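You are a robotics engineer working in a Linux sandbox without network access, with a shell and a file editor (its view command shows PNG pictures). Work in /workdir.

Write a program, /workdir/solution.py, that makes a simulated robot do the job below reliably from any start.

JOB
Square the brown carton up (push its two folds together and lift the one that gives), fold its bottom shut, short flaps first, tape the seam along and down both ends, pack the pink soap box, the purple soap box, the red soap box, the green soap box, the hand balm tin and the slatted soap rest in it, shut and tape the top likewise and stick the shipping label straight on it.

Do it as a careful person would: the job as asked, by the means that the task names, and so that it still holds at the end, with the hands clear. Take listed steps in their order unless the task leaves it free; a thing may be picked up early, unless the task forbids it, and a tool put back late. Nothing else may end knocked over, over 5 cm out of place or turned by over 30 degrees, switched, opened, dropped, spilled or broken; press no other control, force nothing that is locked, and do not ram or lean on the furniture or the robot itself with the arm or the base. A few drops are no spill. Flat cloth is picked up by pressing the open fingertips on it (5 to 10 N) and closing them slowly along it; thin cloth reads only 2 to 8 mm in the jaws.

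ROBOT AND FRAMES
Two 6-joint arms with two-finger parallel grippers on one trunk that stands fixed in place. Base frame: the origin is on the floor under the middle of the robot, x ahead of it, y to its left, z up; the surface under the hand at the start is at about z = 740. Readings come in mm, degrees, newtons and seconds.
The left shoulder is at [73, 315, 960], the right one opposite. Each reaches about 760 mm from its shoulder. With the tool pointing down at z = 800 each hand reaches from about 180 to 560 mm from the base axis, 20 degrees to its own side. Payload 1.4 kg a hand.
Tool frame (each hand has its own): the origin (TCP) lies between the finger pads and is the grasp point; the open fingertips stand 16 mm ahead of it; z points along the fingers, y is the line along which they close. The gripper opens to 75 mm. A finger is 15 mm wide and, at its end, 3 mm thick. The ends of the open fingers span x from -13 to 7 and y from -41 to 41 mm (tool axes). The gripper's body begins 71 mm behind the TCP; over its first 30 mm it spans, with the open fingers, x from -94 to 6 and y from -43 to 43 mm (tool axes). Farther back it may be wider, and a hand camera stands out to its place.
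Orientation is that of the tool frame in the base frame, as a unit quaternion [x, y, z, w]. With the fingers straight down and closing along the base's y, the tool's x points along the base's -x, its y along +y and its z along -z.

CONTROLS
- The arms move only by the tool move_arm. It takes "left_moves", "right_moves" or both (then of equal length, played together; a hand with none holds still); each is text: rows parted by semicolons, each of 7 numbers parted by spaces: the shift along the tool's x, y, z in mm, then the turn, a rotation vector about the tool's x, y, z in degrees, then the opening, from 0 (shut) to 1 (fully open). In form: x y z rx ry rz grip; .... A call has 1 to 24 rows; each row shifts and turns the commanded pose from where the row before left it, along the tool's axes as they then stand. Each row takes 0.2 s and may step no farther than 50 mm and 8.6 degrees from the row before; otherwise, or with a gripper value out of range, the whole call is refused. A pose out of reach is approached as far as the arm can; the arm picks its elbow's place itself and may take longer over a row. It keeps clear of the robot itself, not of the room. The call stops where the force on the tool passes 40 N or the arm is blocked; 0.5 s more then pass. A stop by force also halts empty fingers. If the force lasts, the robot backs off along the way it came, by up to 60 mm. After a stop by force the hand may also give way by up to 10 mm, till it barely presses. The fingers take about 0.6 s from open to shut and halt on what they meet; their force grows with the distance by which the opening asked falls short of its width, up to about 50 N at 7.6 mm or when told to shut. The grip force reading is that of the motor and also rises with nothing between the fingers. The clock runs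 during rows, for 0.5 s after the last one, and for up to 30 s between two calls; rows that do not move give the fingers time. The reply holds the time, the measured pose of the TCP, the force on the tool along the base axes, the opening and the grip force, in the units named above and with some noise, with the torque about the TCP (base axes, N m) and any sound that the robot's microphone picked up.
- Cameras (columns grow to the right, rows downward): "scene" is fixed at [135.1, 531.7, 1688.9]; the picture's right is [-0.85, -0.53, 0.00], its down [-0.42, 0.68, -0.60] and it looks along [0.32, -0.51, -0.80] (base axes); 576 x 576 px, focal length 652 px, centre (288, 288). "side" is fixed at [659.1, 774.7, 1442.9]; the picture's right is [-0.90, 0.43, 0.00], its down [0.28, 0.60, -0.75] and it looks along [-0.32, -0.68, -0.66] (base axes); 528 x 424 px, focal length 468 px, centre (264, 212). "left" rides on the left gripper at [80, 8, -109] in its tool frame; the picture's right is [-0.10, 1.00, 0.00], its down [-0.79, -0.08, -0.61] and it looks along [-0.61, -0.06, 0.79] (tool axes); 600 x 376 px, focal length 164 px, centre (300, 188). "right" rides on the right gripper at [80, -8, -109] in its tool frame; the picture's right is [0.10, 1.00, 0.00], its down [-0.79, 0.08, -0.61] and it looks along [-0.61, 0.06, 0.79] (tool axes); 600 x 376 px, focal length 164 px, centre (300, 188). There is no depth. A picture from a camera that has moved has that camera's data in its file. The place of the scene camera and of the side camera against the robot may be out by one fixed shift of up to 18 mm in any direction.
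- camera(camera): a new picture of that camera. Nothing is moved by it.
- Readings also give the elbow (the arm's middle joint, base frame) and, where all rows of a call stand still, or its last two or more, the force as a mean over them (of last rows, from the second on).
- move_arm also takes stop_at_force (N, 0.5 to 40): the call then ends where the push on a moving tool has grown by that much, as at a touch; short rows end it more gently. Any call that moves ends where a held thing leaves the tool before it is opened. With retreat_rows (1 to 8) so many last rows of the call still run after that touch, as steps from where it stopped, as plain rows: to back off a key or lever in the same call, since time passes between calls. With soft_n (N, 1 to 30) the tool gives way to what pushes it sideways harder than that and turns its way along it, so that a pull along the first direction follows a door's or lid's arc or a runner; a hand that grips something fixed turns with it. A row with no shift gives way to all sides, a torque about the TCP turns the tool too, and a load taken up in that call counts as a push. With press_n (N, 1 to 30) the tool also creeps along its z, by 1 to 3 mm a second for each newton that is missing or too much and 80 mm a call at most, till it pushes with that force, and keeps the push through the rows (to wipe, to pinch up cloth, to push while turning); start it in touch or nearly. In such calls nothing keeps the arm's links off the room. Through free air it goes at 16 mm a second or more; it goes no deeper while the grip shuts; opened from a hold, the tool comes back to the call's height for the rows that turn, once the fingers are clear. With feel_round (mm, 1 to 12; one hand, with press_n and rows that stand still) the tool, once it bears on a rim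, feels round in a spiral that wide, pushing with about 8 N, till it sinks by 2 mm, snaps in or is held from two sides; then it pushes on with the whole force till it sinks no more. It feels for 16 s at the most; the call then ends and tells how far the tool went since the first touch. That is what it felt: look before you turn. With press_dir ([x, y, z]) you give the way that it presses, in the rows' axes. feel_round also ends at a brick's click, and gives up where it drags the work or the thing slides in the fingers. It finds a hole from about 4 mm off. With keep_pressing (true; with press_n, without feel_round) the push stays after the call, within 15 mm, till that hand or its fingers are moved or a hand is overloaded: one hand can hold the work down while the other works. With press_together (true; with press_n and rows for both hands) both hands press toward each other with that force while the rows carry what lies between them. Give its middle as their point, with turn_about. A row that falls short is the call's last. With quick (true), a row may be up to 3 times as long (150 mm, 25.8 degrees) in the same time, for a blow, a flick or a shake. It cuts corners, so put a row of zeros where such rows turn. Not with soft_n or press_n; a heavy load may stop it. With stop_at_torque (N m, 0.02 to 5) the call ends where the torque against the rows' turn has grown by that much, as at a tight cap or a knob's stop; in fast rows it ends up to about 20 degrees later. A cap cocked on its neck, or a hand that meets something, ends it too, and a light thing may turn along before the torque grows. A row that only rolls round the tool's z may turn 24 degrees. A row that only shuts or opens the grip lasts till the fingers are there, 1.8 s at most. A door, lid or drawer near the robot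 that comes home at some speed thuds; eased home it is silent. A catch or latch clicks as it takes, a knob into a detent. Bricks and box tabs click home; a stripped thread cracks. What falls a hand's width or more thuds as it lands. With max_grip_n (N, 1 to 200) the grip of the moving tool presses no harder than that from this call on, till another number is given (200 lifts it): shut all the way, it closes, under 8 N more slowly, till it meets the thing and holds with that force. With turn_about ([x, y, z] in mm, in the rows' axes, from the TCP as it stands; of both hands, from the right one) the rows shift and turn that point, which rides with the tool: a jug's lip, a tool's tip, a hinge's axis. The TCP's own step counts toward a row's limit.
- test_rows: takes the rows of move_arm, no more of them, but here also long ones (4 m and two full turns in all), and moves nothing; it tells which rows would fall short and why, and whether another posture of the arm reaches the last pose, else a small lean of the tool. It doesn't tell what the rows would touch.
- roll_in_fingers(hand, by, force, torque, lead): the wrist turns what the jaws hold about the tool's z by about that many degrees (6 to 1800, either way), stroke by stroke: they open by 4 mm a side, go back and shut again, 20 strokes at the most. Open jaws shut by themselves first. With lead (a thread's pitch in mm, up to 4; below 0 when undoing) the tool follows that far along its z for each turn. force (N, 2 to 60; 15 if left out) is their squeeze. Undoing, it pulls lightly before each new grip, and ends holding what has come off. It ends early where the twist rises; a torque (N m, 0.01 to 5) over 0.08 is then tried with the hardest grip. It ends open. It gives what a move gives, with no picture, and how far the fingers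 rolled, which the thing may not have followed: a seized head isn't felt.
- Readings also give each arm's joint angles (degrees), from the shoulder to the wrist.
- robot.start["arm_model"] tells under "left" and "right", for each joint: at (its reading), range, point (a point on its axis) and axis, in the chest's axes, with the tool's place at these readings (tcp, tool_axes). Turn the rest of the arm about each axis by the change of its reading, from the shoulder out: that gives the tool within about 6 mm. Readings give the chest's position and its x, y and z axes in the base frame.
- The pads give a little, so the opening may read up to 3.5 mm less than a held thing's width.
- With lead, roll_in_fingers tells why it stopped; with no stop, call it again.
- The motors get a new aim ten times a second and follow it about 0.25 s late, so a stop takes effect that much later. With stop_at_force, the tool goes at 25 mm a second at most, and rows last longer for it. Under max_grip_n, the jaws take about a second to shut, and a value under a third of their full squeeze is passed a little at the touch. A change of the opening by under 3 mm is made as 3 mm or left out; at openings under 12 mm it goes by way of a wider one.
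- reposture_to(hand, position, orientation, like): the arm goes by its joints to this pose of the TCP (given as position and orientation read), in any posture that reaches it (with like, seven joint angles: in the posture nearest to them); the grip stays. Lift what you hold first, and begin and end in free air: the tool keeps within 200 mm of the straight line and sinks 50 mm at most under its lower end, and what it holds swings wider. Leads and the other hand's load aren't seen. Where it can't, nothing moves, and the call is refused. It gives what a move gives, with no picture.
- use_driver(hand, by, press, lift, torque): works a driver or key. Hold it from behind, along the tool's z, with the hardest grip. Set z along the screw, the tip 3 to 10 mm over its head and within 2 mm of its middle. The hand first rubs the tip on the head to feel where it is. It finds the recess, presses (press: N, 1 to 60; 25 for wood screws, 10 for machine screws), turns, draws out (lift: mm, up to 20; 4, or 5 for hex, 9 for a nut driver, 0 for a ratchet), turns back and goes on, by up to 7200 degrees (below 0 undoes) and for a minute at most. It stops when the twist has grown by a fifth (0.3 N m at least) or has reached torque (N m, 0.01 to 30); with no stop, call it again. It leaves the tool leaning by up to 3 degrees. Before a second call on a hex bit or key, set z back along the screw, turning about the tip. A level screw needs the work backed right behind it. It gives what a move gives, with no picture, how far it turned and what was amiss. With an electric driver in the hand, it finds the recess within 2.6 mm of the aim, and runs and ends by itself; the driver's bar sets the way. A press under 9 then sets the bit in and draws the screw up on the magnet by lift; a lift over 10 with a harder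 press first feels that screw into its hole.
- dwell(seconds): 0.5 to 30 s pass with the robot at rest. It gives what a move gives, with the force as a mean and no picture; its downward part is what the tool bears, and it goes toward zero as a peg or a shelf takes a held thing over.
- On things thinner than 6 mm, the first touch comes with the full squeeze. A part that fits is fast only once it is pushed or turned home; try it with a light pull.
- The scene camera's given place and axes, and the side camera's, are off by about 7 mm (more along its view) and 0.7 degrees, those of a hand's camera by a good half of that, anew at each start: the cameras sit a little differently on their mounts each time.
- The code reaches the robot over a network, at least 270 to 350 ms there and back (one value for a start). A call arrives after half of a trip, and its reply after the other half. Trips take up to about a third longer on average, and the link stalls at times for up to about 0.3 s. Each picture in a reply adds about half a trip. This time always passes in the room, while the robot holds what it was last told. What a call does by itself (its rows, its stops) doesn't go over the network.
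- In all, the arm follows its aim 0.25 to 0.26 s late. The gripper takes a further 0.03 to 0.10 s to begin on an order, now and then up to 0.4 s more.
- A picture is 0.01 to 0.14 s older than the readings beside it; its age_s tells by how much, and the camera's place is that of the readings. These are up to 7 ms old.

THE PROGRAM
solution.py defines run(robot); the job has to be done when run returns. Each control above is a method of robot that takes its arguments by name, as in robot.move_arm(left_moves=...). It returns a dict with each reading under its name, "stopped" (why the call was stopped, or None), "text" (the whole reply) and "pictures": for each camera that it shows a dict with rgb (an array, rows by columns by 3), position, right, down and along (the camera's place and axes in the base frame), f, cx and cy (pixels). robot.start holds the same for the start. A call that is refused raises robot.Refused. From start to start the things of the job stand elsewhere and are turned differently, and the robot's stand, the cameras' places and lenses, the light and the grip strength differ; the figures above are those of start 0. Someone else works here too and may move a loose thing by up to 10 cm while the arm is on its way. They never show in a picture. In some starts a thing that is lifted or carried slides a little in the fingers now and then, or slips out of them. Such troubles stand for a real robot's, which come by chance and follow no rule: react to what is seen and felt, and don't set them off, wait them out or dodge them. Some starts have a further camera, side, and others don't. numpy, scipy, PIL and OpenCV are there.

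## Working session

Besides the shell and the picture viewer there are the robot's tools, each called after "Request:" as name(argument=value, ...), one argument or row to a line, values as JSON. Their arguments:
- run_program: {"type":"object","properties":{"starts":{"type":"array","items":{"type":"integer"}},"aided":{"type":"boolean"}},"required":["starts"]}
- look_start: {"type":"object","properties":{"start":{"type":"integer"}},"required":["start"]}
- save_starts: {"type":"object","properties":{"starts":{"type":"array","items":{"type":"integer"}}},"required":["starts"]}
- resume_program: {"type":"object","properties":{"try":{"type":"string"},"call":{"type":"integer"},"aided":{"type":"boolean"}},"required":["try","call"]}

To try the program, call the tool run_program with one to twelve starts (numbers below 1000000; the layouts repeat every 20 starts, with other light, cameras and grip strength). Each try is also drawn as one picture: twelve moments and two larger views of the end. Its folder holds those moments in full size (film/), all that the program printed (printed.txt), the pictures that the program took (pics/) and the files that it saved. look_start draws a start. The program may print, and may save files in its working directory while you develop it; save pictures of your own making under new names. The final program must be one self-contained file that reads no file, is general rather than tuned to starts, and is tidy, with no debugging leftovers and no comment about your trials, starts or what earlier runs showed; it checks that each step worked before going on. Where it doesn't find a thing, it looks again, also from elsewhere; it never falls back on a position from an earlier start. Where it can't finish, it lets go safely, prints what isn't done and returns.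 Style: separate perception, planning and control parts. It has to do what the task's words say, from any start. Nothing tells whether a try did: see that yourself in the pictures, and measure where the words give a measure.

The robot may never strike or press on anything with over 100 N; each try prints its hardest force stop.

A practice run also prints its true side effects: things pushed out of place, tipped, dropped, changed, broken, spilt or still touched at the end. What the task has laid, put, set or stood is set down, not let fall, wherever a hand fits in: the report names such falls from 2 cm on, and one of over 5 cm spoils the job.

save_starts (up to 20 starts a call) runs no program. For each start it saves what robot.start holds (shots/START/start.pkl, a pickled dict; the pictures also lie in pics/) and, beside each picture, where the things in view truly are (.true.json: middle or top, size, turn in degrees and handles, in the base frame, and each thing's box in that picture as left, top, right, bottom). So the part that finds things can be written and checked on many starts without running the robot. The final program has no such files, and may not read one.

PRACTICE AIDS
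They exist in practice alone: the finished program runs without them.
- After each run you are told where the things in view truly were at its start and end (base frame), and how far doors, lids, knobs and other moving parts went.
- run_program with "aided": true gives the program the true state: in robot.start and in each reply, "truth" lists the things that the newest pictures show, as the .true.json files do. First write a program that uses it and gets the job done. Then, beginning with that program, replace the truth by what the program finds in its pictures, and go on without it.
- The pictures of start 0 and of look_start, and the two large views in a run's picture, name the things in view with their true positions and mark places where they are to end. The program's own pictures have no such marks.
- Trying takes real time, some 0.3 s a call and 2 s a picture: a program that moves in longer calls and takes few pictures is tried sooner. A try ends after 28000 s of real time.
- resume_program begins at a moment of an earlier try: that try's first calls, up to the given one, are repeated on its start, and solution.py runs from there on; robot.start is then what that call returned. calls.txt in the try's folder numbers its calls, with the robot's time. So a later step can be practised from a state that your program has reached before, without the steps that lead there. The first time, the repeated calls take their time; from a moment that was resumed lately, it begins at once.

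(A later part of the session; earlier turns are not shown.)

```bash
cd /workdir && cat src/h_arms.py src/i_cell.py src/m_run.py
```

```text
# --------------------------------------------------------------------------------------
# Control: the arms
# --------------------------------------------------------------------------------------
class Trouble(Exception):
    """A step didn't work."""


class Arms:
    """Moves the hands through true poses in the base frame and keeps their readings."""

    def __init__(self, robot):
        self.robot = robot
        self.reading = robot.start
        self.heard = []
        self.told = {hand: self.read_pose(hand) for hand in HANDS}
        self.opening = {hand: min(self.width(hand), FULL_OPENING) for hand in HANDS}
        self.model = {hand: Arm(hand, self.told[hand].inv() @ camera_pose(robot.start["pictures"][hand]))
                      for hand in HANDS}

    def read_pose(self, hand):
        turn = Rotation.from_quat(self.reading[hand + "_orientation"])
        return Pose(self.reading[hand + "_position"], turn.as_matrix())

    def pose(self, hand):
        return self.model[hand].true(self.read_pose(hand))

    def aim(self, hand):
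        return self.model[hand].true(self.told[hand])

    def tip(self, hand):
        return self.pose(hand)(0, 0, FINGERTIP)

    def force(self, hand):
        return vec(*self.reading[hand + "_ft_force"])

    def width(self, hand):
        return self.reading[hand + "_gripper_width"]

    def balls(self, hand):
        return arm_balls(hand, self.pose(hand), self.width(hand))

    def move(self, ways, openings=None, step=40.0, turn=8.0, **options):
        """Leads each hand through its pose or list of poses, in time with the other.
        False if it ended early at a touch that the options asked for."""
        ways = {hand: [self.model[hand].to_read(pose) for pose in ([way] if isinstance(way, Pose) else way)]
                for hand, way in ways.items()}
        self.opening.update(openings or {})
        rows = {hand: [] for hand in ways}
        last = dict(self.told)
        for goals in zip(*ways.values()):
            legs = [(hand, last[hand], goal) for hand, goal in zip(ways, goals)]
            count = max(max(np.linalg.norm(b.p - a.p) / step, np.linalg.norm(rotvec(a.R.T @ b.R)) / turn)
                        for _, a, b in legs)
            count = max(1, math.ceil(count - 1e-6))
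            for hand, a, b in legs:
                rows[hand] += [a.toward(b, (i + 1) / count) for i in range(count)]
                last[hand] = b
        for first in range(0, len(next(iter(rows.values()))), 24):
            moves = {hand + "_moves": self._rows(hand, rows[hand][first:first + 24]) for hand in ways}
            self._take(self.robot.move_arm(**moves, **options))
            if self.reading["stopped"]:
                if "stop_at_force" in options:
                    self.resync(*ways)
                    return False
                self.resync(*HANDS)
                raise Trouble(f"a move ended early ({self.reading['stopped']})")
            for hand in ways:
                if f"{hand} hand out of reach" in self.reading["text"]:
                    meant = self.told[hand]
                    self.resync(hand)
                    if apart(meant, self.told[hand]) > 35:
                        raise Trouble(f"the {hand} hand can't reach that far")
        return True

    def go(self, hand, way, opening=None, **options):
        return self.move({hand: way}, None if opening is None else {hand: opening}, **options)

    def approach(self, hand, near, goal, **options):
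        """Goes to goal by way of near, making up for as much as the soft arm misses near by."""
        self.go(hand, near, **options)
        self.go(hand, goal.shifted(near.p - self.pose(hand).p), **options)

    def grip(self, hand, opening, **options):
        self.opening[hand] = opening
        self._take(self.robot.move_arm(**{hand + "_moves": self._rows(hand, [self.told[hand]])}, **options))
        return self.width(hand)

    def dwell(self, seconds):
        self._take(self.robot.dwell(seconds=seconds))

    def resync(self, *hands):
        """Takes where the hands are for what they were told: true after a stop and in free air."""
        for hand in hands:
            self.told[hand] = self.read_pose(hand)

    def take_for_aim(self, hand, pose):
        self.told[hand] = self.model[hand].to_read(pose)

    def picture(self, hand):
        return self.robot.camera(camera=hand)["pictures"][hand]

    def _take(self, reading):
        self.reading = reading
        for line in reading["text"].splitlines():
            if line.startswith("heard:"):
                self.heard += [sound.strip() for sound in line[6:].split(",")]

    def _rows(self, hand, poses):
        rows = []
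        for pose in poses:
            leg = self.told[hand].inv() @ pose
            numbers = (*leg.p, *rotvec(leg.R), self.opening[hand] / FULL_OPENING)
            rows.append(" ".join(f"{number:.4f}" for number in numbers))
            self.told[hand] = pose
        return ";".join(rows)


# --------------------------------------------------------------------------------------
# Control: moving and looking
# --------------------------------------------------------------------------------------
SURE, FAIRLY_SURE = 0.55, 0.4


class Cell:
    """The robot at its bench, with what it knows of the things there."""

    def __init__(self, robot):
        self.arms, self.room = Arms(robot), Room()
        self.plan = Planner(self.arms.model, self.room)
        self.grey = dict.fromkeys(HANDS)
        self.carton = self.gun_home = None
        self.shear = None  # how far the carton is open, as long as it may be lying
        self.carton_may_be = []  # other attitudes that the present step may leave the carton in
        self.sought = None  # the loose thing that a hand last went for
        self.holds = dict.fromkeys(HANDS)  # for each hand: the thing's name, and the tool's pose in its frame

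    def load(self, hand):
        """Balls in the tool frame that cover what a hand holds."""
        if not self.holds[hand]:
            return ()
        name, hold = self.holds[hand]
        return placed(hold.inv(), GUN_BALLS if name == "gun" else goods_balls(name))

    def balls(self, hand):
        return np.vstack([self.arms.balls(hand), placed(self.arms.pose(hand), self.load(hand))])

    def travel(self, hand, goal, opening=None, held=()):
        """Takes a hand to goal through free air."""
        arms, held = self.arms, held or self.load(hand)
        name, hold = self.holds[hand] or (None, None)

        def aim(pose):
            return with_gun(pose @ hold.inv(), hold) if name == "gun" else pose

        way, short = route(arms.model[hand], arms.pose(hand), goal, max(arms.width(hand), opening or 0),
                           self.room.obstacles(), self.balls(other(hand)), held)
        if short: log(f"   route {hand} short {short:.0f}")  #DEV
        if short > 20:
            raise Trouble(f"no free way for the {hand} hand")
        pace = {"step": 32, "turn": 6.5} if len(held) else {"step": 48, "turn": 8.5}
        arms.go(hand, [aim(pose) for pose in way], opening, **pace)
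        if apart(arms.pose(hand), goal, 100) > 14:
            log(f"   astray {hand} {apart(arms.pose(hand), goal, 100):.0f}")  #DEV
            arms.take_for_aim(hand, aim(arms.pose(hand)))
            arms.go(hand, aim(goal))

    def park(self, *hands):
        for hand in hands:
            if apart(self.arms.pose(hand), parked(hand)) > 20:
                self.travel(hand, parked(hand))

    def view(self, hand):
        arms = self.arms
        view = View(arms.picture(hand), arms.model[hand], arms.width(hand), arms.balls(other(hand)), self.grey[hand])
        self.grey[hand] = view.grey
        keep_view(view)  #DEV
        return view

    def look(self, target, hands=HANDS, distance=340.0, elevation=50.0):
        for hand in hands:
            self.travel(hand, self.plan.look_pose(hand, target, distance, elevation, self.balls(other(hand))), 0)
        return [self.view(hand) for hand in hands]

    def look_for(self, what, target, finder, hands=HANDS, distance=340.0, elevation=50.0):
        """Looks till finder(views, span) is sure: first near the target, then farther round and from elsewhere."""
        for span, farther, higher in ((NEARBY, 0, 0), (135, 60, 20), (180, 90, -10)):
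            views = self.look(target, hands, distance + farther, elevation + higher)
            if finder(views, span) or finder(views, span + 90):
                return views
        raise Trouble(f"the {what} can't be found")

    def confirm(self, name, finder, hands):
        """Looks from where the hands are whether a thing still stands where it was seen."""
        before, views = self.room.poses[name], [self.view(hand) for hand in hands]
        if not (finder(views, NEARBY) or finder(views, 135)) or apart(self.room.poses[name], before) > 18:
            raise Trouble(f"the {name} has been moved")
        return views

    def touch(self, hand, beyond):
        """Moves toward beyond till the hand touches something. Gives its pose there."""
        self.arms.go(hand, beyond, stop_at_force=4)
        return self.arms.pose(hand)

    def pinch(self, hand, what, least, most, force=200):
        width = self.arms.grip(hand, 0, max_grip_n=force)
        if not least <= width <= most:
            raise Trouble(f"the {what} isn't in the fingers")
        return width

    def finder(self, name):
        """The finder for a thing of fixed shape."""
        def note(views, span):
            guess = self.room.poses[name]
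            if name in GOODS:
                pose, sure = find_item(views, self.room, name, guess, span)
            else:
                pose, _, sure = find(views, SHAPES[name], guess, span, range(-span // 3, span // 3 + 1, 5),
                                     self.room.without("table", name))
            log(f"   {name} {fp(pose)} sure {sure:.2f}", true_error(name, pose))  #DEV
            if sure >= SURE:
                self.room.put(name, pose)
            return sure >= SURE

        return note

    def look_for_thing(self, name):
        hand = "left" if name in GOODS else "right"
        self.park(other(hand))
        self.look_for(name, self.room.poses[name].p, self.finder(name), [hand], 230, 65)

    def hold(self, hand, name, hold):
        self.holds[hand] = name, hold
        self.room.remove(name)

    def release(self, hand, opening, place):
        """Opens the fingers on what they hold, which then lies at place."""
        name, _ = self.holds[hand]
        self.arms.grip(hand, opening)
        self.holds[hand] = None
        self.room.put(name, place)

    def note_carton(self, views, span, standing=(), shears=()):
        """Keeps what fits best: one of the standing cartons, or the lying one opened to about one of the angles."""
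        others, found = self.room.without("table", "carton"), []
        for guess in standing:
            carton, sure = find_standing(views, guess, span, others)
            log(f"   standing {type(guess).__name__[6:]} {fp(carton.place)} flaps {np.round(carton.flaps)} sh {carton.shear:.1f} sure {sure:.2f}")  #DEV
            found.append((sure, functools.partial(self.set_standing, carton)))
        if shears:
            place, shear, sure = find_lying(views, self.room.poses["carton"], shears, span, others)
            log(f"   lying {fp(place)} shear {shear:.0f} sure {sure:.2f}")  #DEV
            found.append((sure, functools.partial(self.set_lying, place, shear)))
        sure, keep = max(found, key=lambda result: result[0])
        if sure >= SURE:
            keep()
        truth(self, None)  #DEV
        return sure >= SURE

    def note_lying(self, views, span):
        return self.note_carton(views, span, shears=(self.shear,))

    def set_lying(self, place, shear):
        self.carton, self.shear = None, shear
        self.room.put("carton", place, lying_carton(place, shear))

    def note_standing(self, views, span):
        return self.note_carton(views, span, [self.carton])

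    def set_standing(self, carton):
        self.carton = carton
        self.room.put("carton", carton.place, carton.solids())

    def look_at_carton(self, *or_else):
        """Looks at the standing carton, which is as it was last set, or else like one of the others."""
        finder = functools.partial(self.note_carton, standing=[self.carton, *or_else])
        return self.look_for("carton", self.carton.place(0, 0, self.carton.middle + 30), finder)

    def look_at_flaps(self):
        self.look_at_carton()
        return self.carton.flaps# --------------------------------------------------------------------------------------
# Control: getting over troubles, and the job as a whole
# --------------------------------------------------------------------------------------
STEPS = [survey, square_up, stand_up, overbend_short_flaps, fold_over_short_flaps, turn_to_tape, fold_long_flaps,
         fetch_gun, tape_seam, turn_on_end, turn_top_up, move_to_fold, find_goods, *map(packing, GOODS),
         hold_and_fold_over, turn_to_tape, fold_long_flaps, tape_seam, return_gun, turn_to_label, stick_label]
TRIES = 4


def back_off(cell, hand):
    """Opens an empty hand, or one on the carton, and draws it back."""
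    arms = cell.arms
    if apart(arms.pose(hand), parked(hand)) > 20 and cell.room.obstacles().gap(arms.balls(hand)) < 45:
        arms.grip(hand, max(arms.width(hand), 25))
        with contextlib.suppress(Trouble):
            arms.go(hand, (arms.pose(hand) @ Pose(-65 * Z)).shifted(25 * Z), step=20)


def free_hands(cell):
    """Takes the hands away from the work, and sets what they hold down where it last lay."""
    arms = cell.arms
    for hand in HANDS:
        if cell.holds[hand] and arms.width(hand) < 15:
            name, hold = cell.holds[hand]
            fell = arms.pose(hand) @ hold.inv()
            cell.release(hand, 30, upright((*fell.p[:2], cell.room.poses[name].p[2]), fell.yaw))
        if not cell.holds[hand]:
            back_off(cell, hand)
    if cell.holds["left"]:
        arms.go("left", arms.pose("left").shifted(40 * Z), step=20)
        put_aside(cell, cell.room.poses[cell.holds["left"][0]])
    cell.park("left")
    if cell.holds["right"]:
        lay_gun(cell, cell.room.poses["gun"])
    cell.park("right")


def find_carton_anew(cell):
    """Finds the carton in whatever state a failed step has left it."""
    def note(views, span):
        guesses = cell.carton.variants() if cell.carton else []
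        return cell.note_carton(views, span, guesses + cell.carton_may_be, (FLAT_SHEAR, 20, 40, 65, 88) if cell.shear else ())

    cell.look_for("carton", cell.room.poses["carton"](0, 0, 80), note, distance=380)


def do(cell, step):
    """Does a step. Where it goes wrong, frees the hands, finds the things anew and tries again."""
    cell.carton_may_be, cell.sought = [], None
    for attempt in range(TRIES):
        try:
            if attempt:
                free_hands(cell)
                if cell.sought:
                    cell.look_for_thing(cell.sought)
                if step is not survey:
                    find_carton_anew(cell)
            step(cell)
            return True
        except Exception as trouble:
            print(f"{title(step)}: {trouble}")
            log_trouble(cell, trouble)  #DEV
    return False


def title(step):
    return step.__name__.replace("_", " ")


def run(robot):
    cell = Cell(robot)
    for number, step in enumerate(STEPS):
        if not do(cell, step):
                free_hands(cell)
            print("Not done:", ", ".join(map(title, STEPS[number:])))
            return
    print("The carton is packed, taped and labelled.")
```

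```bash
cd /workdir && cat src/j_steps.py
```

```text
# --------------------------------------------------------------------------------------
# Control: the steps of the job
# --------------------------------------------------------------------------------------
def survey(cell):
    """Looks over the bench from many postures, to find the things and how the arms truly stand."""
    cell.room.solids["unknown"] = [Solid(Pose((450, 0, TABLE + 55)), (700, 1400, 90)),
                                   Solid(Pose((700, 0, 900), rot(Y, SHEET_LEAN)), (100, 900, 500))]
    cell.park("left")
    views = []
    for hand in reversed(HANDS):
        for pose in survey_poses(hand):
            cell.travel(hand, pose, 0)
            views.append(cell.view(hand))
        cell.park(hand)
    cell.room.remove("unknown")
    sure = map_bench(views, cell.arms.model, cell.room)
    log("   sure", np.array(sure) * 10); log_things(cell)  #DEV
    if min(sure) < 0.3:
        raise Trouble("not all things on the bench can be made out")
    cell.shear, cell.gun_home = FLAT_SHEAR, cell.room.poses["gun"]


def look_at_lying(cell, shears):
    middle = cell.room.poses["carton"](0, -80 * cos(cell.shear), 80 * sin(cell.shear))
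    cell.look_for("carton", middle, functools.partial(cell.note_carton, shears=shears))
    return cell.room.poses["carton"]


def slide_flat(cell):
    """Draws the flat carton under two fingertips to where there is room to open it."""
    arms = cell.arms
    for _ in range(3):
        flat = cell.room.poses["carton"]
        goal = cell.plan.opening_place(flat)
        log("   slide to", fp(goal))  #DEV
        if apart(goal, flat) < 1:
            return
        for hand in HANDS:
            cell.travel(hand, on_flat(flat, hand, 90), 0)
        cell.confirm("carton", cell.note_lying, HANDS)
        arms.move({hand: on_flat(flat, hand, 26) for hand in HANDS}, step=25)
        level = {hand: cell.touch(hand, on_flat(flat, hand, -3)).apply(PUSH_TIP)[2] - TABLE for hand in HANDS}
        drag = 3.5 * unit(goal.p - flat.p + 1e-3 * X)
        arms.move({hand: [on_flat(flat, hand, level[hand], -7 * Z), on_flat(goal, hand, level[hand], drag - 7 * Z),
                          on_flat(goal, hand, level[hand], -7 * Z), on_flat(goal, hand, 90)] for hand in HANDS}, step=10)
        cell.set_lying(goal, FLAT_SHEAR)
        if not cell.note_lying([cell.view(hand) for hand in HANDS], 90):
            look_at_lying(cell, (FLAT_SHEAR,))


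def reach_folds(cell):
    """Brings a fingertip down beside each fold. Gives the push, and the heights at which the tips meet the table."""
    arms, push = cell.arms, cell.plan.fold_push(cell.room.poses["carton"])[0]
    log("   push at", fp(push.place), push.tilt)  #DEV
    fold_y, fold_z = right_fold(cell.shear, 0)
    cell.travel("left", push.left(FOLD_LEFT + 15, 110, lean=8), push.OPENING["left"])
    cell.travel("right", push.right(fold_y - 15, fold_z + 100), push.OPENING["right"])
    cell.confirm("carton", cell.note_lying, HANDS)
    push, levels = cell.plan.fold_push(cell.room.poses["carton"])[0], {}
    beside = {"left": lambda z: push.left(FOLD_LEFT + 9, z, lean=8), "right": lambda z: push.right(fold_y - 6, z)}
    for hand in HANDS if cell.shear < 12 else ["left"]:
        arms.go(hand, [beside[hand](40), beside[hand](14)], step=25)
        levels[hand] = push.tip(hand, cell.touch(hand, beside[hand](-12)))[2]
        log("   level", hand, push.tip(hand, arms.pose(hand)))  #DEV
        if levels[hand] > 3:
            raise Trouble("a fingertip doesn't get down to the table")
    arms.go("right", beside["right"](levels.get("right", fold_z - 20) + 6), step=25)
    return push, levels


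def open_folds(cell, push, levels):
    """Pushes the folds together at the height of their creases and lifts the right one, till the carton is half open."""
    arms, low = cell.arms, levels["left"] + 1.5

    def squeeze(force, y, z):
        arms.move({"left": push.left(FOLD_LEFT - 2, low, force), "right": push.right(y, z, force)}, step=8)
        log(f"   push {force} y {y:.0f} z {z:.0f}", *(push.tip(h, arms.pose(h)) for h in HANDS))  #DEV
        return push.tip("left", arms.pose("left"))[1] - push.tip("right", arms.pose("right"))[1]

    for height in (7, 8.5, 5.5):
        level = levels["right"] + height
        squeeze(0, FOLD_RIGHT - 8, level)
        for force, lift in ((0, 0), (8, 0), (SQUEEZE, 0), (SQUEEZE, 15), (SQUEEZE, 30)):
            if squeeze(force, FOLD_RIGHT - 5, level + lift) < FOLD_LEFT - FOLD_RIGHT - 24 - 0.6 * force:
                raise Trouble("a fingertip slid over a fold")
        for shear, force in ((20, 25), (30, 18), (45, 11)):
            span = squeeze(force, *right_fold(shear, shear / 5 - 4))
        truth(cell, "45")  #DEV
        if span < 340:
            return
        for force, lift in ((8, 60), (8, 20), (4, 0)):
            squeeze(force, FOLD_RIGHT - 5, level + lift)
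    raise Trouble("the carton doesn't give")


def raise_walls(cell, push, low):
    """Pushes the half open carton on till it leans the other way, and toward the middle of the bench."""
    arms, aside = cell.arms, sidestep(push.place)

    def squeeze(shear, force, rise, lean, shift=0.0):
        y, z = right_fold(max(shear, cell.shear), 6)
        arms.move({"left": push.left(FOLD_LEFT - shift, low + rise, force, lean), "right": push.right(y - shift, z, force)},
                  step=10)
        log(f"   raise {shear} {push.shear(*map(arms.pose, HANDS)):.0f}", *(push.tip(h, arms.pose(h)) for h in HANDS))  #DEV
        return push.shear(*map(arms.pose, HANDS))

    squeeze(60, 7, 0, 22)
    squeeze(65, 6, 12, 22)
    squeeze(82, 5, 13, 30, aside)
    push.place, push.tilt = push.place @ Pose(-aside * Y), 10
    cell.set_lying(cell.room.poses["carton"] @ Pose(-aside * Y), 90)
    if not any(squeeze(99, force, 13, 37) > 99 for force in (3, 5, 7, 9)):
        raise Trouble("the carton doesn't come square")
    truth(cell, "up")  #DEV


def square_up(cell):
    """Opens the flat carton, and bends it well past square so that it springs back to square."""
    arms = cell.arms
    if cell.shear >= 80:
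        return
    if cell.shear < 12:
        slide_flat(cell)
    push, levels = reach_folds(cell)
    if cell.shear < 12:
        open_folds(cell, push, levels)
    raise_walls(cell, push, levels["left"] + 1.5)
    arms.go("right", push.right(*right_fold(106, 10), 2, down=9), step=5)
    arms.go("left", [push.left(FOLD_LEFT + 35, 40, lean=40), push.left(FOLD_LEFT + 135, 140)], step=25)
    truth(cell, "held")  #DEV
    arms.go("right", [push.right(*right_fold(shear, 10), down=down) for shear, down in ((115, 7), (126, 4))], step=10)
    arms.go("right", [push.right(*right_fold(shear, 10)) for shear in (135, 143)], stop_at_force=12)
    arms.dwell(8)
    truth(cell, "over")  #DEV
    arms.go("right", [push.right(*right_fold(shear, 2)) for shear in (130, 120, 110, 100, 90)]
            + [push.right(*right_fold(85, -50))], step=15)
    look_at_lying(cell, (87,))
    if cell.shear < 80:
        raise Trouble("the carton sprang back")


def push_away(cell, by):
    """Pushes the lying tube away from the robot."""
    tube = cell.room.poses["carton"]
    cell.park("right")
    cell.travel("left", behind_flap(tube, 12, 45), 0)
    cell.arms.go("left", [behind_flap(tube, 12), behind_flap(tube, -by), behind_flap(tube, 12 - by),
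                          behind_flap(tube, 12 - by, 45)], step=10)
    cell.set_lying(tube @ Pose(by * X), cell.shear)
    look_at_lying(cell, (cell.shear,))


def stand_up(cell):
    """Stands the squared carton on its top flaps, bottom up."""
    if not cell.carton:
        square_up(cell)
        tumble(cell)
    cell.shear = None


def tumble(cell):
    arms, carton = cell.arms, Carton(Pose(), on_flaps=True)
    carton = carton.at(cell.plan.folding_place(carton))
    if cell.room.poses["carton"].p[0] < 350:
        push_away(cell, 380 - cell.room.poses["carton"].p[0])
    hand, way, ease = cell.plan.tumble(cell.room.poses["carton"], carton.place)
    log("   tumble", hand, "to", fp(carton.place), f"{ease:.2f}")  #DEV
    cell.park(other(hand))
    cell.travel(hand, way[0], 60)
    cell.confirm("carton", cell.note_lying, [hand])
    arms.go(hand, way[1], step=15)
    cell.pinch(hand, "flap", 1.5, 6)
    truth(cell, "pinched")  #DEV
    cell.carton_may_be = [carton]
    arms.go(hand, way[2:-2], step=20, turn=6)
    truth(cell, "hanging")  #DEV
    arms.go(hand, way[-2], step=8)
    arms.grip(hand, 30)
    arms.go(hand, way[-1], step=25)
    cell.set_standing(carton)
    cell.look_at_carton()


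def push_flaps(cell, which, pose, opening, stages):
    """Folds two flaps at once, by stages counted from where each one rests. Each hand aims ahead by as much as it lags."""
    arms, carton = cell.arms, cell.carton
    lead = {hand: np.zeros(3) for hand in HANDS}

    def angle(hand, stage):
        return stage + carton.flaps[which[hand]] * max(0, 1 - stage / 90)

    for hand in HANDS:
        cell.travel(hand, pose(carton, hand, angle(hand, 0), 40).shifted(15 * Z), opening)
    cell.confirm("carton", cell.note_standing, HANDS)
    arms.move({hand: pose(carton, hand, angle(hand, 0), 16) for hand in HANDS})
    for last, stage in zip((0, *stages), stages):
        axes = {hand: carton.flap(which[hand], angle(hand, stage)).R for hand in HANDS}
        arms.move({hand: [pose(carton, hand, angle(hand, part)).shifted(axes[hand] @ lead[hand])
                          for part in ((last + stage) / 2, stage)] for hand in HANDS}, step=15)
        for hand in HANDS:
            lag = pose(carton, hand, angle(hand, stage)).apply(PUSH_TIP) - arms.pose(hand).apply(PUSH_TIP)
            lead[hand] += axes[hand].T @ lag * (1 if stage < 45 else 0.7)
            lead[hand] *= min(1, 35 / np.linalg.norm(lead[hand]))
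    log(f"   flaps {stage}", *lead.values()); truth(cell, "")  #DEV


def push_short_flaps(cell, *last_stages):
    push_flaps(cell, SHORT_OF, on_short_flap, 20, (15, 27, 40, 55, 72, *last_stages))


def twist_far_flap(cell, meanwhile=lambda: None):
    """Folds the far long flap over the short ones, far enough to keep them down."""
    arms, carton = cell.arms, cell.carton
    arms.go("right", far_flap_pinch(carton, carton.flaps[FAR]), 45, step=25)
    cell.pinch("right", "flap", 1.5, 6)
    arms.go("right", [far_flap_pinch(carton, angle) for angle in (15, 30, 45)], turn=5)
    truth(cell, "t45")  #DEV
    meanwhile()
    arms.go("right", far_flap_pinch(carton, 60), turn=5)
    arms.dwell(5)
    truth(cell, "t60")  #DEV
    let_go_of_flap(cell, "right", far_flap_pinch(carton, 34))
    cell.set_standing(carton.at(flaps=(0, 31, *np.maximum(carton.flaps[2:], 85))))
    flaps = cell.look_at_flaps()
    if flaps[FAR] < 20 or min(flaps[2:]) < 70:
        raise Trouble("the long flap doesn't keep the short ones down")


def overbend_short_flaps(cell):
    """Bends the empty carton's short flaps right in, so that they stay level by themselves."""
    make_room(cell, folding_moves, move_to_fold)
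    arms, carton = cell.arms, cell.carton
    push_short_flaps(cell, 91, 115, 140, OVERBEND)
    arms.dwell(4)
    arms.move({hand: [on_short_flap(carton, hand, angle, 3) for angle in (140, 115, 90, 65, 40)] for hand in HANDS}, step=25)
    cell.set_standing(carton.at(flaps=(0, 0, 92, 92)))
    if min(cell.look_at_flaps()[2:]) < 83:
        raise Trouble("the short flaps sprang back")


def fold_over_short_flaps(cell):
    if cell.carton.flaps[FAR] < 24:
        cell.park("left")
        cell.travel("right", far_flap_pinch(cell.carton, cell.carton.flaps[FAR]) @ Pose(-60 * Z), 45)
        cell.confirm("carton", cell.note_standing, ["right"])
        twist_far_flap(cell)


def hold_and_fold_over(cell):
    """Folds the full carton's short flaps in, and holds both with one hand till a long flap lies over them."""
    make_room(cell, folding_moves, move_to_fold)
    arms, carton = cell.arms, cell.carton
    push_short_flaps(cell, 91)
    arms.move({"right": arms.aim("right").shifted(carton.place.R @ (25 * X)),
               "left": across_short_flaps(carton, 47, 3, 28, (4, 0), x=-5)}, {"left": 0}, step=15)
    arms.go("left", [across_short_flaps(carton, y, height, lean) for y, height, lean in ((22, 7, 28), (-47, 9, 30), (-47, 1, 32))],
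            step=15)
    arms.go("left", across_short_flaps(carton, -47, -1, 38, (4, 4)), turn=4)
    truth(cell, "bar")  #DEV
    pressing = arms.pose("right")
    arms.go("right", [pressing.shifted(carton.place.R @ away) for away in ((0, -25, 30), (0, -70, 100))], step=25)
    arms.go("right", far_flap_pinch(carton, 0) @ Pose(-60 * Z), 45, step=25)
    away = [across_short_flaps(carton, *pose) for pose in ((-42, 18, 36), (0, 32, 34), (35, 100, 30, (0, 0), -30))]
    twist_far_flap(cell, lambda: arms.go("left", away, step=25))


def carry(cell, goal):
    """Takes the standing carton by its near flap to goal, and keeps hold of the flap."""
    arms, carton = cell.arms, cell.carton
    hold = near_flap_pinch(carton, carton.flaps[NEAR])
    cell.park("right")
    cell.travel("left", hold @ Pose(-60 * Z), 45)
    cell.confirm("carton", cell.note_standing, ["left"])
    cell.carton_may_be = [carton.at(carton.place.toward(goal, part)) for part in (0.5, 1)]
    arms.go("left", hold, step=25)
    cell.pinch("left", "flap", 1.5, 6)
    arms.go("left", [near_flap_pinch(carton.at(carton.place.toward(goal, part).shifted(2 * Z)), 0)
                     for part in np.linspace(0, 1.03, 9)[1:]], step=20, turn=5)
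    cell.set_standing(carton.at(goal))
    arms.go("left", near_flap_pinch(cell.carton, 0))
    truth(cell, "carried")  #DEV


def make_room(cell, moves, move_carton):
    """Has the carton moved if the moves to come can't be made where it stands."""
    if cell.plan.ease(moves(cell.carton), cell.room.obstacles("table", "carton", *GOODS)) < 0:
        log("   make room")  #DEV
        move_carton(cell)


def let_go_of_flap(cell, hand, pinch):
    cell.arms.go(hand, pinch)
    cell.arms.grip(hand, 24)
    cell.arms.go(hand, pinch @ Pose(-70 * Z))


def turn_to_tape(cell):
    """Takes the carton to where it is taped, and bends its near flap over the crease's stiff start."""
    goal = cell.plan.taping_place(cell.carton)
    log("   taping place", fp(goal))  #DEV
    carry(cell, goal)
    cell.arms.go("left", [near_flap_pinch(cell.carton, angle) for angle in (12, 24, 35)], turn=5)
    cell.arms.dwell(3)
    truth(cell, "t35")  #DEV
    let_go_of_flap(cell, "left", near_flap_pinch(cell.carton, 20))
    cell.set_standing(cell.carton.at(flaps=(18, 26, 84, 84)))
    cell.look_at_carton()


def fold_long_flaps(cell):
    """Presses both long flaps down, so that they spring back no more than halfway."""
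    arms, carton = cell.arms, cell.carton
    push_flaps(cell, LONG_OF, on_long_flap, 50, (12, 25, 40, 57, 76, 94))
    arms.dwell(8)
    arms.move({hand: [arms.pose(hand).shifted(up * Z) for up in (10, 85)] for hand in HANDS}, step=20)
    cell.set_standing(carton.at(flaps=(51, 51, 87, 87)))
    if min(cell.look_at_flaps()[:2]) < 42:
        raise Trouble("the long flaps sprang back")
```

```bash
cd /workdir && cat src/k_steps.py; cat src/y_dev.py
```

```text
def take_gun(cell, hold):
    arms, cell.sought = cell.arms, "gun"
    near = (cell.room.poses["gun"] @ hold).shifted(50 * Z)
    cell.travel("right", near.shifted(60 * Z), 65)
    cell.confirm("gun", cell.finder("gun"), ["right"])
    gun = cell.room.poses["gun"]
    lower_fingers(arms, "right", gun @ hold, 45)
    cell.pinch("right", "gun's handle", HANDLE_WIDTH - 4.5, HANDLE_WIDTH + 2)
    hold = Pose(gun.inv().apply(arms.pose("right").p) * (1, 0, 1), hold.R)
    cell.hold("right", "gun", hold)
    arms.go("right", [with_gun(gun.shifted(up * Z), hold) for up in (0, 30, 110)], step=22)


def lower_fingers(arms, hand, grasp, height, look=lambda: None):
    """Lowers open fingers round a thing, making up for what the soft arm misses just above it.
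    look may give a better grasp from there."""
    arms.go(hand, grasp.shifted(height * Z), step=20)
    miss = grasp.p + height * Z - arms.pose(hand).p
    grasp = (look() or grasp).shifted(miss)
    arms.go(hand, [grasp.shifted(height * Z), grasp], stop_at_force=10)
    if arms.pose(hand).p[2] > grasp.p[2] - miss[2] + 7:
        raise Trouble("the fingers came down on something")


def bring_gun(cell, gun):
    cell.travel("right", gun @ cell.holds["right"][1])


def lay_gun(cell, gun):
    arms, (_, hold) = cell.arms, cell.holds["right"]
    bring_gun(cell, gun.shifted(110 * Z))
    arms.go("right", with_gun(gun.shifted(15 * Z), hold), step=25)
    arms.go("right", [with_gun(gun, hold), gun @ hold], step=7)
    cell.release("right", 65, gun)
    arms.go("right", (gun @ hold).shifted(110 * Z))
    cell.confirm("gun", cell.finder("gun"), ["right"])


def fetch_gun(cell):
    """Lays the gun crosswise on its board, where the hand can take it head down."""
    place, ease = cell.plan.regrasp_place()
    log("   regrasp at", fp(place), f"{ease:.2f}")  #DEV
    take_gun(cell, CARRY_HOLD)
    lay_gun(cell, place)


def return_gun(cell):
    take_gun(cell, CARRY_HOLD)
    lay_gun(cell, cell.gun_home)


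TAIL = 43.0  # how far the tape goes down each end


class Roller:
    """Leads the gun's roller over the carton, and steers it back whenever it has left the seam.
    A point of its way is (y, height over the top, tilt, push along the seam, push upward)."""

    def __init__(self, cell):
        self.cell, self.aside, self.higher = cell, 0.0, 0.0

    def run(self, *way, step=8.0):
        """Gives the y and the height that the roller has got to."""
        arms, carton, (_, hold) = self.cell.arms, self.cell.carton, self.cell.holds["right"]
        arms.go("right", [with_gun(gun_on(carton, y, height + self.higher, tilt, self.aside), hold,
                                   carton.place.R @ (0, ahead, up)) for y, height, tilt, ahead, up in way], step=step, turn=4)
        astray, y, height = (carton.place.inv() @ arms.pose("right") @ hold.inv()).apply(ROLLER)
        self.aside = float(np.clip(self.aside - 0.7 * astray, -15, 15))
        log_gun(self.cell, np.array(way[-1]))  #DEV
        return y, height - carton.top

    def hover(self, y, height):
        self.higher += height - self.run((y, height, 0, 0, 0), step=20)[1]

    def urge(self, point, nudge, arrived):
        """Runs to the point, and on by nudges (y, height) till the roller, which trails far behind, has arrived."""
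        for count in range(5):
            if arrived(*self.run(vec(*point) + count * vec(*nudge, 0, 0, 0))):
                return
        raise Trouble("the roller is stuck")


def hold_flaps_shut(cell):
    carton = cell.carton
    cell.travel("left", astride_seam(carton, 90), 72)
    cell.arms.go("left", [astride_seam(carton, *press) for press in ((50, 0), (25, 10), (0, 18))], step=10)
    cell.arms.go("left", astride_seam(carton, 0, 24), 35)
    log("   holds at", carton.place.inv().apply(cell.arms.pose("left")(7, 0, FINGERTIP)) - carton.top * Z); truth(cell, "shut")  #DEV


def start_tape(arms, roller):
    """Presses the tape's end on the wall and rolls upward, till the tape is heard coming off the roll."""
    for push in (6.5, 8.5, 10.5):
        roller.hover(-150, -TAIL)
        roller.run((-150, -TAIL, 0, 0, 0), (-129, -TAIL, 0, 0, 0), (-129, -TAIL, 0, push, 0))
        arms.heard.clear()
        roller.run((-129, -23, 0, push - 0.5, 2), (-129, -15, 0, 5, 2), step=6)
        if arms.heard[-1:] == ["rip"]:
            return
        roller.run((-150, -15, 0, 0, 0))
    raise Trouble("the tape doesn't stick")


def tape_over_top(cell, roller):
    """Round the first edge and along the seam. The left hand makes way once the tape holds the flaps."""
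    arms, carton = cell.arms, cell.carton
    roller.run((-129, -3, 0, 2.5, 2), (-128, 8, 0, 1.2, 2))
    roller.urge((-125, 18, 0, 1, 2), (0, 6), lambda y, height: height > 13)
    roller.urge((-104, 15, 0, 1.5, -3), (8, 1), lambda y, height: y > -108)
    roller.run((-90, 14, 0, 1.5, -8), (-65, 14, 1, 1.5, -8), step=10)
    roller.urge((-34, 14, 3, 1.5, -8), (8, 0), lambda y, height: y > -45)
    arms.go("left", [astride_seam(carton, 0), astride_seam(carton, 30)], step=15)
    arms.go("left", beside_seam(carton, 30), 0)
    arms.go("left", [beside_seam(carton, 0), beside_seam(carton, 0, 22)], step=10)
    for y, tilt in ((5, 17), (45, 30), (90, 42)):
        roller.run((y, 14, tilt, 1.5, -8), step=12)


def tape_down_end(arms, roller):
    """Round the last edge and down the wall, with the gun tilted so far that its blade stays clear."""
    roller.urge((122, 13, 43, 1.5, -3), (7, 0), lambda y, height: y > 127 or height < 3)
    if roller.run((126, -6, 45, 0, -2), (118, -18, 49, -3, -2))[1] > -5:
        raise Trouble("the roller is stuck")
    unrolled = len(arms.heard)
    roller.urge((115, -TAIL, 50, -5, -1.5), (0, -4), lambda y, height: height < 4 - TAIL)
    if "snap" in arms.heard or "rip" not in arms.heard[unrolled:]:
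        raise Trouble("the tape didn't go on in one strip")


def cut_tape(arms, roller):
    """Tips the gun back till its blade meets the wall, and takes it away."""
    for tilt, push in ((36, 4), (29, 5), (22, 6)):
        if "snap" not in arms.heard:
            roller.run((115, -TAIL - 2, tilt, -push, 0))
    roller.run((150, -TAIL, 25, 0, 0), step=25)


def sight_gun(cell):
    """Holds the gun up at the start of the seam, and sees with the other hand how it sits in the fingers."""
    arms, (_, hold) = cell.arms, cell.holds["right"]
    for _ in range(2):
        gun = gun_on(cell.carton, -160, 50, 0)
        bring_gun(cell, gun)
        cell.travel("left", cell.plan.look_pose("left", gun(170, 0, 0), 290, 15, cell.balls("right"),
                                                80 - cell.carton.place.yaw, 75), 0)
        (view,) = cell.confirm("carton", cell.note_standing, ["left"])
        seen, sure = find_held_gun(view, arms.pose("right") @ hold.inv(), hold.p, cell.carton)
        log_gun(cell, f"seen {cell.carton.place.shifted(Z * cell.carton.top).inv().apply(seen.apply(ROLLER))} sure {sure:.2f}")  #DEV
        if sure < FAIRLY_SURE:
            raise Trouble("the gun can't be made out in the fingers")
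        hold = seen.inv() @ arms.pose("right")
        cell.hold("right", "gun", hold)
        if apart(seen, gun) < 30:
            return


def run_tape(cell):
    arms, roller = cell.arms, Roller(cell)
    take_gun(cell, TAPING_HOLD)
    sight_gun(cell)
    hold_flaps_shut(cell)
    start_tape(arms, roller)
    arms.heard.clear()
    tape_over_top(cell, roller)
    tape_down_end(arms, roller)
    cut_tape(arms, roller)
    cell.carton.taped = True
    arms.go("left", [beside_seam(cell.carton, 0), beside_seam(cell.carton, 45)], step=25)
    cell.set_standing(cell.carton.at(flaps=SHUT))
    cell.park("left")
    lay_gun(cell, cell.room.poses["gun"])


def tape_seam(cell):
    """Runs one strip of tape up one end, along the seam and down the other end, while the left hand holds the flaps."""
    if not cell.carton.taped:
        run_tape(cell)
    views = cell.look_at_carton()
    log("   tape", np.round(tape_contrast(views, cell.carton) * 100))  #DEV
    if min(cell.carton.flaps[:2]) < 72 or tape_contrast(views, cell.carton).min() < 0.15:
        cell.carton.taped = False
        raise Trouble("the tape doesn't cover the seam")


def roll_over(cell, offset, heights, becomes):
    """Clamps the carton between the hands, this far along from its middle, and rolls it a quarter turn."""
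    arms, start = cell.arms, cell.carton.place @ Pose(offset[0] * Y)
    goal = cell.plan.turning_place(start, heights)
    turned, unturned = becomes(goal @ Pose(-offset[1] * Y)), cell.carton.at(goal @ Pose(-offset[0] * Y))
    log("   turning place", fp(goal))  #DEV
    for hand in HANDS:
        cell.travel(hand, clamping(hand, start, heights[0] + 60, 0, 50), 65 * (hand == "right"))
    cell.confirm("carton", cell.note_standing, HANDS)
    cell.carton_may_be = [turned, unturned]
    arms.move({hand: clamping(hand, start, heights[0], 0, 22) for hand in HANDS})
    arms.move({hand: [clamping(hand, start, heights[0], 0, force=force) for force in (0, 9)] for hand in HANDS}, step=10)
    span = [start.inv().apply(arms.tip(hand)) for hand in HANDS]
    log("   clamped", *span); truth(cell, "clamped")  #DEV
    ways = {hand: quarter_turn(hand, start, goal, heights, 9) for hand in HANDS}
    arms.move({hand: way[:2] for hand, way in ways.items()}, step=7)
    arms.move({hand: way[2:-1] for hand, way in ways.items()}, step=18, turn=7)
    log("   turned", *[goal.inv().apply(arms.tip(hand)) for hand in HANDS]); truth(cell, "turned")  #DEV
    arms.move({hand: way[-1] for hand, way in ways.items()}, step=7)
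    arms.move({hand: [clamping(hand, goal, heights[1], 90, gap) for gap in (3, 25)] for hand in HANDS}, step=10)
    arms.move({hand: clamping(hand, goal, heights[1] + 60, 90, 50) for hand in HANDS})
    cell.set_standing(turned)
    cell.look_at_carton(unturned)
    if type(cell.carton) is not type(turned):
        raise Trouble("the carton didn't turn with the fingers")


def turn_on_end(cell):
    if cell.carton.on_flaps:
        roll_over(cell, (0, 8), (ON_FLAPS - 8, HALF_LENGTH + CARD / 2), CartonOnEnd)


def turn_top_up(cell):
    if isinstance(cell.carton, CartonOnEnd):
        roll_over(cell, (16, 0), (HALF_LENGTH + CARD / 2, ON_BOTTOM + 16), lambda place: Carton(place, on_flaps=False))


def move_to_fold(cell):
    goal = cell.plan.folding_place(cell.carton)
    log("   folding place", fp(goal))  #DEV
    carry(cell, goal)
    let_go_of_flap(cell, "left", near_flap_pinch(cell.carton, 0))
    cell.look_at_carton()


def find_goods(cell):
    board = cell.room.poses["goods board"]
    cell.park("right")
    views = [cell.look(board(x, 0, BOARD), ["left"], 250, 75)[0] for x in (-70, 70)]
    cell.room.remove("goods")
    for name in GOODS:
        cell.room.poses[name] = board.shifted(BOARD * Z)
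        if not cell.finder(name)(views, 160):
            cell.look_for_thing(name)


def pick_up(cell, name, hold):
    arms, width, cell.sought = cell.arms, GOODS[name][1], name

    def look():
        cell.confirm(name, cell.finder(name), ["left"])
        return cell.room.poses[name] @ hold

    cell.travel("left", (cell.room.poses[name] @ hold).shifted(70 * Z), ITEM_OPENING)
    lower_fingers(arms, "left", cell.room.poses[name] @ hold, 34, look)
    cell.pinch("left", name, width - 5, width + 4, force=10)
    cell.hold("left", name, hold)
    arms.go("left", (cell.room.poses[name] @ hold).shifted(60 * Z), step=20)


def put_down(cell, way, place):
    """Brings what the left hand holds down along way to place, and goes back up empty."""
    arms, (name, _) = cell.arms, cell.holds["left"]
    cell.travel("left", way[0])
    arms.go("left", way[1:-1], step=25)
    arms.go("left", way[-1], step=6)
    if arms.width("left") < GOODS[name][1] - 6:
        raise Trouble(f"the {name} slipped away")
    cell.release("left", GOODS[name][1] + 12, place)
    arms.go("left", way[-2::-1], step=30)


def put_aside(cell, place):
    _, hold = cell.holds["left"]
    put_down(cell, [(place @ hold).shifted(up * Z) for up in (70, 12, 0)], place)


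def pack(cell, name):
    """Sets one of the goods on the lower of two stacks in the carton."""
    carton, room = cell.carton, cell.room
    if name in room.solids and carton.holds(room.poses[name].p):
        return
    hold, ease = cell.plan.pick(name)
    log("   pick", name, f"{ease:.2f}")  #DEV
    if ease < 0.2:
        hold, _ = cell.plan.pick(name, leans=(-10, 0, 10, 20))
        pick_up(cell, name, hold)
        put_aside(cell, cell.plan.relay_place(name, hold))
        hold, _ = cell.plan.pick(name)
    floor, end = min((room.floor_under(carton.place(-3, end * STACK_AT, 0), name) - TABLE, end) for end in (-1, 1))
    pick_up(cell, name, hold)
    put_down(cell, [in_carton(carton, name, end, floor, above) for above in (*np.linspace(212 - floor, 12, 6), 1)],
             carton.place @ upright((-3, end * STACK_AT, floor), 90))
    cell.finder(name)([cell.view("left")], 30)


def packing(name):
    def step(cell):
        pack(cell, name)

    step.__name__ = "pack the " + name
    return step


def turn_to_label(cell):
    """Pushes the shut carton round, till the right hand can bring the label in along its seam."""
    arms, carton = cell.arms, cell.carton
    (yaw, *_), ease = cell.plan.labelling(carton)
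    log("   label plan", yaw, _, f"{ease:.2f}")  #DEV
    for hand in HANDS:
        cell.travel(hand, beside_wall(carton, hand, 14, carton.top + 30), 0)
    arms.move({hand: beside_wall(carton, hand, 14, carton.top - 25) for hand in HANDS}, step=20)
    turned = [carton.at(upright(carton.place.p, part)) for part in np.linspace(carton.place.yaw, yaw, 7)]
    arms.move({hand: [beside_wall(each, hand, -4, carton.top - 25) for each in turned] for hand in HANDS}, step=12)
    arms.move({hand: [beside_wall(turned[-1], hand, 14, carton.top + up) for up in (-25, 40)] for hand in HANDS}, step=20)
    cell.set_standing(turned[-1])
    cell.look_at_carton()


def stick_label(cell):
    arms, carton = cell.arms, cell.carton
    (_, side, tilt, skew), _ = cell.plan.labelling(carton)
    spot = label_spot(carton, side)
    cell.park("left")
    cell.look_for_thing("feeder")
    label = cell.room.poses["feeder"]
    cell.travel("right", label_pinch(label, tilt, skew, -30), 30)
    arms.approach("right", label_pinch(label, tilt, skew, -10), label_pinch(label, tilt, skew), step=10)
    cell.pinch("right", "label", -1, 2.5)
    log_label(cell, "pinched", label)  #DEV
    arms.go("right", [label_pinch(label.shifted(up * Z), tilt, skew, depth) for up, depth in ((10, 3), (30, -27))], step=7)
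    arms.go("right", label_pinch(label.shifted(90 * Z), tilt, skew, -47), step=20)
    log_label(cell, "peeled", label)  #DEV
    cell.travel("right", label_pinch(spot.shifted(80 * Z), tilt, skew), held=[(0, 0, 40, 40), (0, 0, 80, 40)])
    log_label(cell, "over", spot)  #DEV
    arms.go("right", [label_pinch(spot.shifted(up * Z), tilt, skew) for up in (40, 7)], step=10)
    log_label(cell, "down", spot)  #DEV
    cell.travel("left", on_label(spot, 35, 0, 50), 0)
    arms.go("left", [on_label(spot, 35, 0, 0), on_label(spot, 35, 0, 0, 8)], step=10)
    arms.grip("right", 14)
    holding_pose = arms.aim("right")
    arms.go("right", [holding_pose.shifted(spot.R @ away) for away in ((-15, 0, 3), (-40, 0, 10))], step=6)
    arms.go("right", holding_pose.shifted(spot.R @ (-90, 0, 50)), step=20)
    log_label(cell, "free", spot)  #DEV
    arms.go("left", [on_label(spot, 35, 0, 0), on_label(spot, 35, 0, 20)], step=15)
    for x in (0, -40):
        arms.go("left", [on_label(spot, x, 0, *press) for press in ((20, 0), (0, 0), (0, 8), (0, 0), (20, 0))], step=15)
    arms.go("left", on_label(spot, -40, 0, 70))
    log_label(cell, "end", spot)  #DEV
    cell.park(*HANDS)




# ---------------- development hooks ----------------
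import pickle, time, traceback, glob, os
np.set_printoptions(precision=1,suppress=True,linewidth=250)
class D: f=None; n=0; seen={}; all={}; nv=0; step=''; aided=False; cell=None
def log(*a):
    if D.f is None: D.f=open('log.txt','w')
    print(*a,file=D.f,flush=True)
def fp(P): return f"({P.p[0]:.0f},{P.p[1]:.0f},{P.yaw:.1f})"
def freeze(o):
    if isinstance(o,dict): return {k:freeze(v) for k,v in o.items()}
    if type(o) in (list,tuple): return type(o)(freeze(v) for v in o)
    if type(o).__name__ in ('Pose','Solid','Room','Carton','CartonOnEnd','Arm','View'): return {'__c':type(o).__name__,**freeze(o.__dict__)}
    return o
def thaw(o):
    if isinstance(o,dict):
        d={k:thaw(v) for k,v in o.items() if k!='__c'}
        if '__c' not in o: return d
        x=object.__new__(globals()[o['__c']]); x.__dict__.update(d); return x
    if type(o) in (list,tuple): return type(o)(thaw(v) for v in o)
    return o
def state(c): return freeze(dict(cell={k:v for k,v in c.__dict__.items() if k not in('arms','plan')},told=c.arms.told,opening=c.arms.opening,model=c.arms.model,n=D.n,all=D.all))
def keep_view(v):
    pickle.dump(dict(view=freeze({k:x for k,x in v.__dict__.items()}),truth=D.seen,step=D.step,state=state(D.cell)),open(f'v{D.n:04d}_{v.hand[0]}.pkl','wb'))
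class Spy:
    def __init__(s,r): s.r=r; s.start=r.start; s.Refused=r.Refused
    def __getattr__(s,k):
        def call(**kw):
            r=getattr(s.r,k)(**kw); D.n+=1
            if k=='camera':
                D.seen={t['name']:t for t in r.get('truth',[])}; D.all.update(D.seen)
            else:
                a=D.cell.arms
                with open('rec.pkl','ab') as f: pickle.dump(dict(n=D.n,step=D.step,aim={h:(a.told[h].p,a.told[h].R) for h in HANDS},**{q:v for q,v in r.items() if q not in('pictures','truth')}),f)
                extra=[l for l in r['text'].split('\n') if not l.startswith(('time_s','left_','right_','chest','stops so far','head pan','left joints','right joints'))]
                extra=[e for e in extra if not e.startswith('heard: rip') or 'snap' in e]
                if extra and 'stop_at_force' not in kw: log(f'   TEXT[{D.n}]',[e[:160] for e in extra])
            return r
        return call
def true_carton(T):
    A=[];B=[]
    for w,(y,z) in {'front':(0,-81.7),'back':(0,81.7),'left':(111.7,0),'right':(-111.7,0)}.items():
        t=T.get('brown carton' if w=='front' else f'brown carton {w} wall')
        if t: A.append((0,y,z)); B.append(t['centre'])
        for e,k in (('bottom',-1),('top',1)):
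            t=T.get(f'brown carton {w} {e} flap')
            if t: A.append((k*(46.5 if y else 50.5),y,z)); B.append(t['pivot'])
    A=np.array(A,float);B=np.array(B,float)
    if len(A)<3: return None
    R=Rotation.align_vectors(B-B.mean(0),A-A.mean(0))[0].as_matrix(); return Pose(B.mean(0)-R@A.mean(0),R)
def truth(cell,tag,cam='scene'):
    """log the true carton; with a tag a scene picture is taken first"""
    if not D.aided: return
    if tag is not None:
        r=cell.arms.robot.camera(camera=cam)
        if tag: cv2.imwrite(f's{D.n:04d}_{tag}.jpg',r['pictures'][cam]['rgb'][...,::-1])
    T=D.seen; C=true_carton(T); lw=T.get('brown carton left wall',{}).get('now'); txt=''
    if C is not None and lw is not None and lw<75 or C is None:
        t=T.get('brown carton'); txt=f"front {t['centre']} {wrap(t['yaw']+90,180)}" if t else ''
    else:
        yaw=wrap(heading(C.R[:,1])-90,180) if abs(C.R[2,1])<.7 else heading(C.R[:,2])
        txt=f"({C.p[0]:.0f},{C.p[1]:.0f},{yaw:.1f}) z{C.p[2]-TABLE:.0f} up{C.R[2]*57}"
        if cell.carton is not None and abs(C.R[2,0])>.9:
            W=upright(C.p,cell.carton.place.yaw+wrap(yaw-cell.carton.place.yaw,180)).inv(); fl=['?']*4
            for k,t in T.items():
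                if 'flap' in k and 'carton' in k:
                    p=W.apply(t['pivot'])
                    if p[2]>0: fl[int(p[0]>0) if abs(p[0])>abs(p[1]) else 2+int(p[1]>0)]=f"{t['now']:.0f}"
            txt+=' flaps '+' '.join(fl)
        else: txt+=' '+' '.join(f"{''.join(w[0] for w in k[13:].split()).upper()}={t['now']:.0f}" for k,t in T.items() if 'flap' in k and 'carton' in k and abs(t['now'])>2 and abs(t['now']-90)>2)
    log(f"      [{D.n}] TRUE {tag or ''} {txt} shear {lw}")
def true_pose(n,T=None):
    T=T or D.seen; t=T.get({'gun':'red tape gun','feeder':'shipping label'}.get(n,n))
    if not t: return None
    if n=='gun': return upright(t['handles'][0],t['yaw'])
    return upright(t['centre'],t['yaw']+(0 if 'rest' in n else 90))
def true_error(n,P):
    T=true_pose(n)
    return '' if T is None else f"err {np.r_[P.p[:2]-T.p[:2],wrap(P.yaw-T.yaw,180)]} z{T.p[2]-TABLE:.0f}"
def log_gun(cell,tag,pic=''):
    a=cell.arms; G=a.pose('right')@cell.holds['right'][1].inv(); W=cell.carton.place.shifted(Z*cell.carton.top).inv(); txt=''
    if D.aided:
        r=a.robot.camera(camera='scene'); t=D.seen.get('red tape gun')
        if pic: cv2.imwrite(f's{D.n:04d}_{pic}.jpg',r['pictures']['scene']['rgb'][...,::-1])
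        if t:
            h=vec(*t['handles'][0]); R=Rotation.align_vectors([unit(t['centre']-h),G.R[:,2]],[unit(vec(94.3,17.2,0)),Z],weights=[100,1])[0].as_matrix()
            txt=f"true {W.apply(Pose(h,R).apply(ROLLER))} handle in hand {G.inv().apply(h)}"
    log(f"   [{D.n}] {tag} roller {W.apply(G.apply(ROLLER))} {txt} F {W.R@a.force('right')} w{a.width('right')}")
def log_label(cell,tag,L):
    a=cell.arms; txt=''
    if D.aided:
        cell.view('right'); r=a.robot.camera(camera='scene'); t=D.all.get('shipping label'); cv2.imwrite(f's{D.n:04d}_{tag}.jpg',r['pictures']['scene']['rgb'][...,::-1])
        if t: txt=f"label {L.inv().apply(t['centre'])} yaw {wrap(t['yaw']+90-L.yaw,180):.1f} tilt {t['tilt']} z {t['foot_top_z']}"
    log(f"   [{D.n}] {tag} tip {L.inv().apply(a.tip('right'))} w{a.width('right')} {txt}")
def log_things(cell):
    o=[]
    for n,k,f in (('gun','red tape gun',lambda t:(t['handles'][0],t['yaw'])),('feeder','shipping label',lambda t:(t['centre'],t['yaw']+90)),('carton','brown carton',lambda t:(t['centre'],t['yaw']+90))):
        if k in D.all: p,y=f(D.all[k]); P=cell.room.poses[n]; o.append(f"{n} {fp(P)} err {np.r_[P.p[:2]-p[:2],wrap(P.yaw-y,180)]}")
    log('  ',*o)
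def log_trouble(cell,e):
    if type(e) is SystemError: raise e
    log(f'!! [{D.n}]',repr(e)[:170],[f"{f.name}:{f.lineno}" for f in traceback.extract_tb(e.__traceback__)[1:-1]]); truth(cell,'trouble')
def run(robot):
    D.aided='truth' in robot.start; first=0; ck=None
    if robot.start['time_s']>1:
        ck=pickle.load(open(FROM,'rb'))
        Arms.__init__=lambda s,r:s.__dict__.update(robot=r,reading=r.start,heard=[],**{k:thaw(ck[k]) for k in('told','opening','model')})
    cell=D.cell=Cell(Spy(robot))
    if ck:
        cell.__dict__.update(thaw(ck['cell'])); cell.carton_may_be=[]; cell.carton and cell.carton.__dict__.setdefault('taped',False); cell.shear=None if ck['next']>2 else cell.shear; cell.plan.room=cell.room; first=ck['next']; D.n=ck['n']; D.all=ck['all']
    t0=time.time()
    try:
        for i,step in enumerate(STEPS[:globals().get('UPTO',99)]):
            if i<first: continue
            D.step=step.__name__; log(f"== {i} {D.step} [{D.n}] t={cell.arms.reading['time_s']} real {time.time()-t0:.0f}")
            if not do(cell,step): log('!! GAVE UP'); return
            cell.arms.dwell(.5); r=cell.arms.reading
            pickle.dump(dict(state(cell),next=i+1,at=r['left_position']),open(f"ck_{i:02d}_{r['time_s']:.1f}.pkl",'wb'))
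        log(f"== END [{D.n}] t={cell.arms.reading['time_s']} real {time.time()-t0:.0f}")
    except Exception as e:
        log(f'!! [{D.n}]',repr(e),[f"{f.name}:{f.lineno}" for f in traceback.extract_tb(e.__traceback__)[1:]]); truth(cell,'fail')
```

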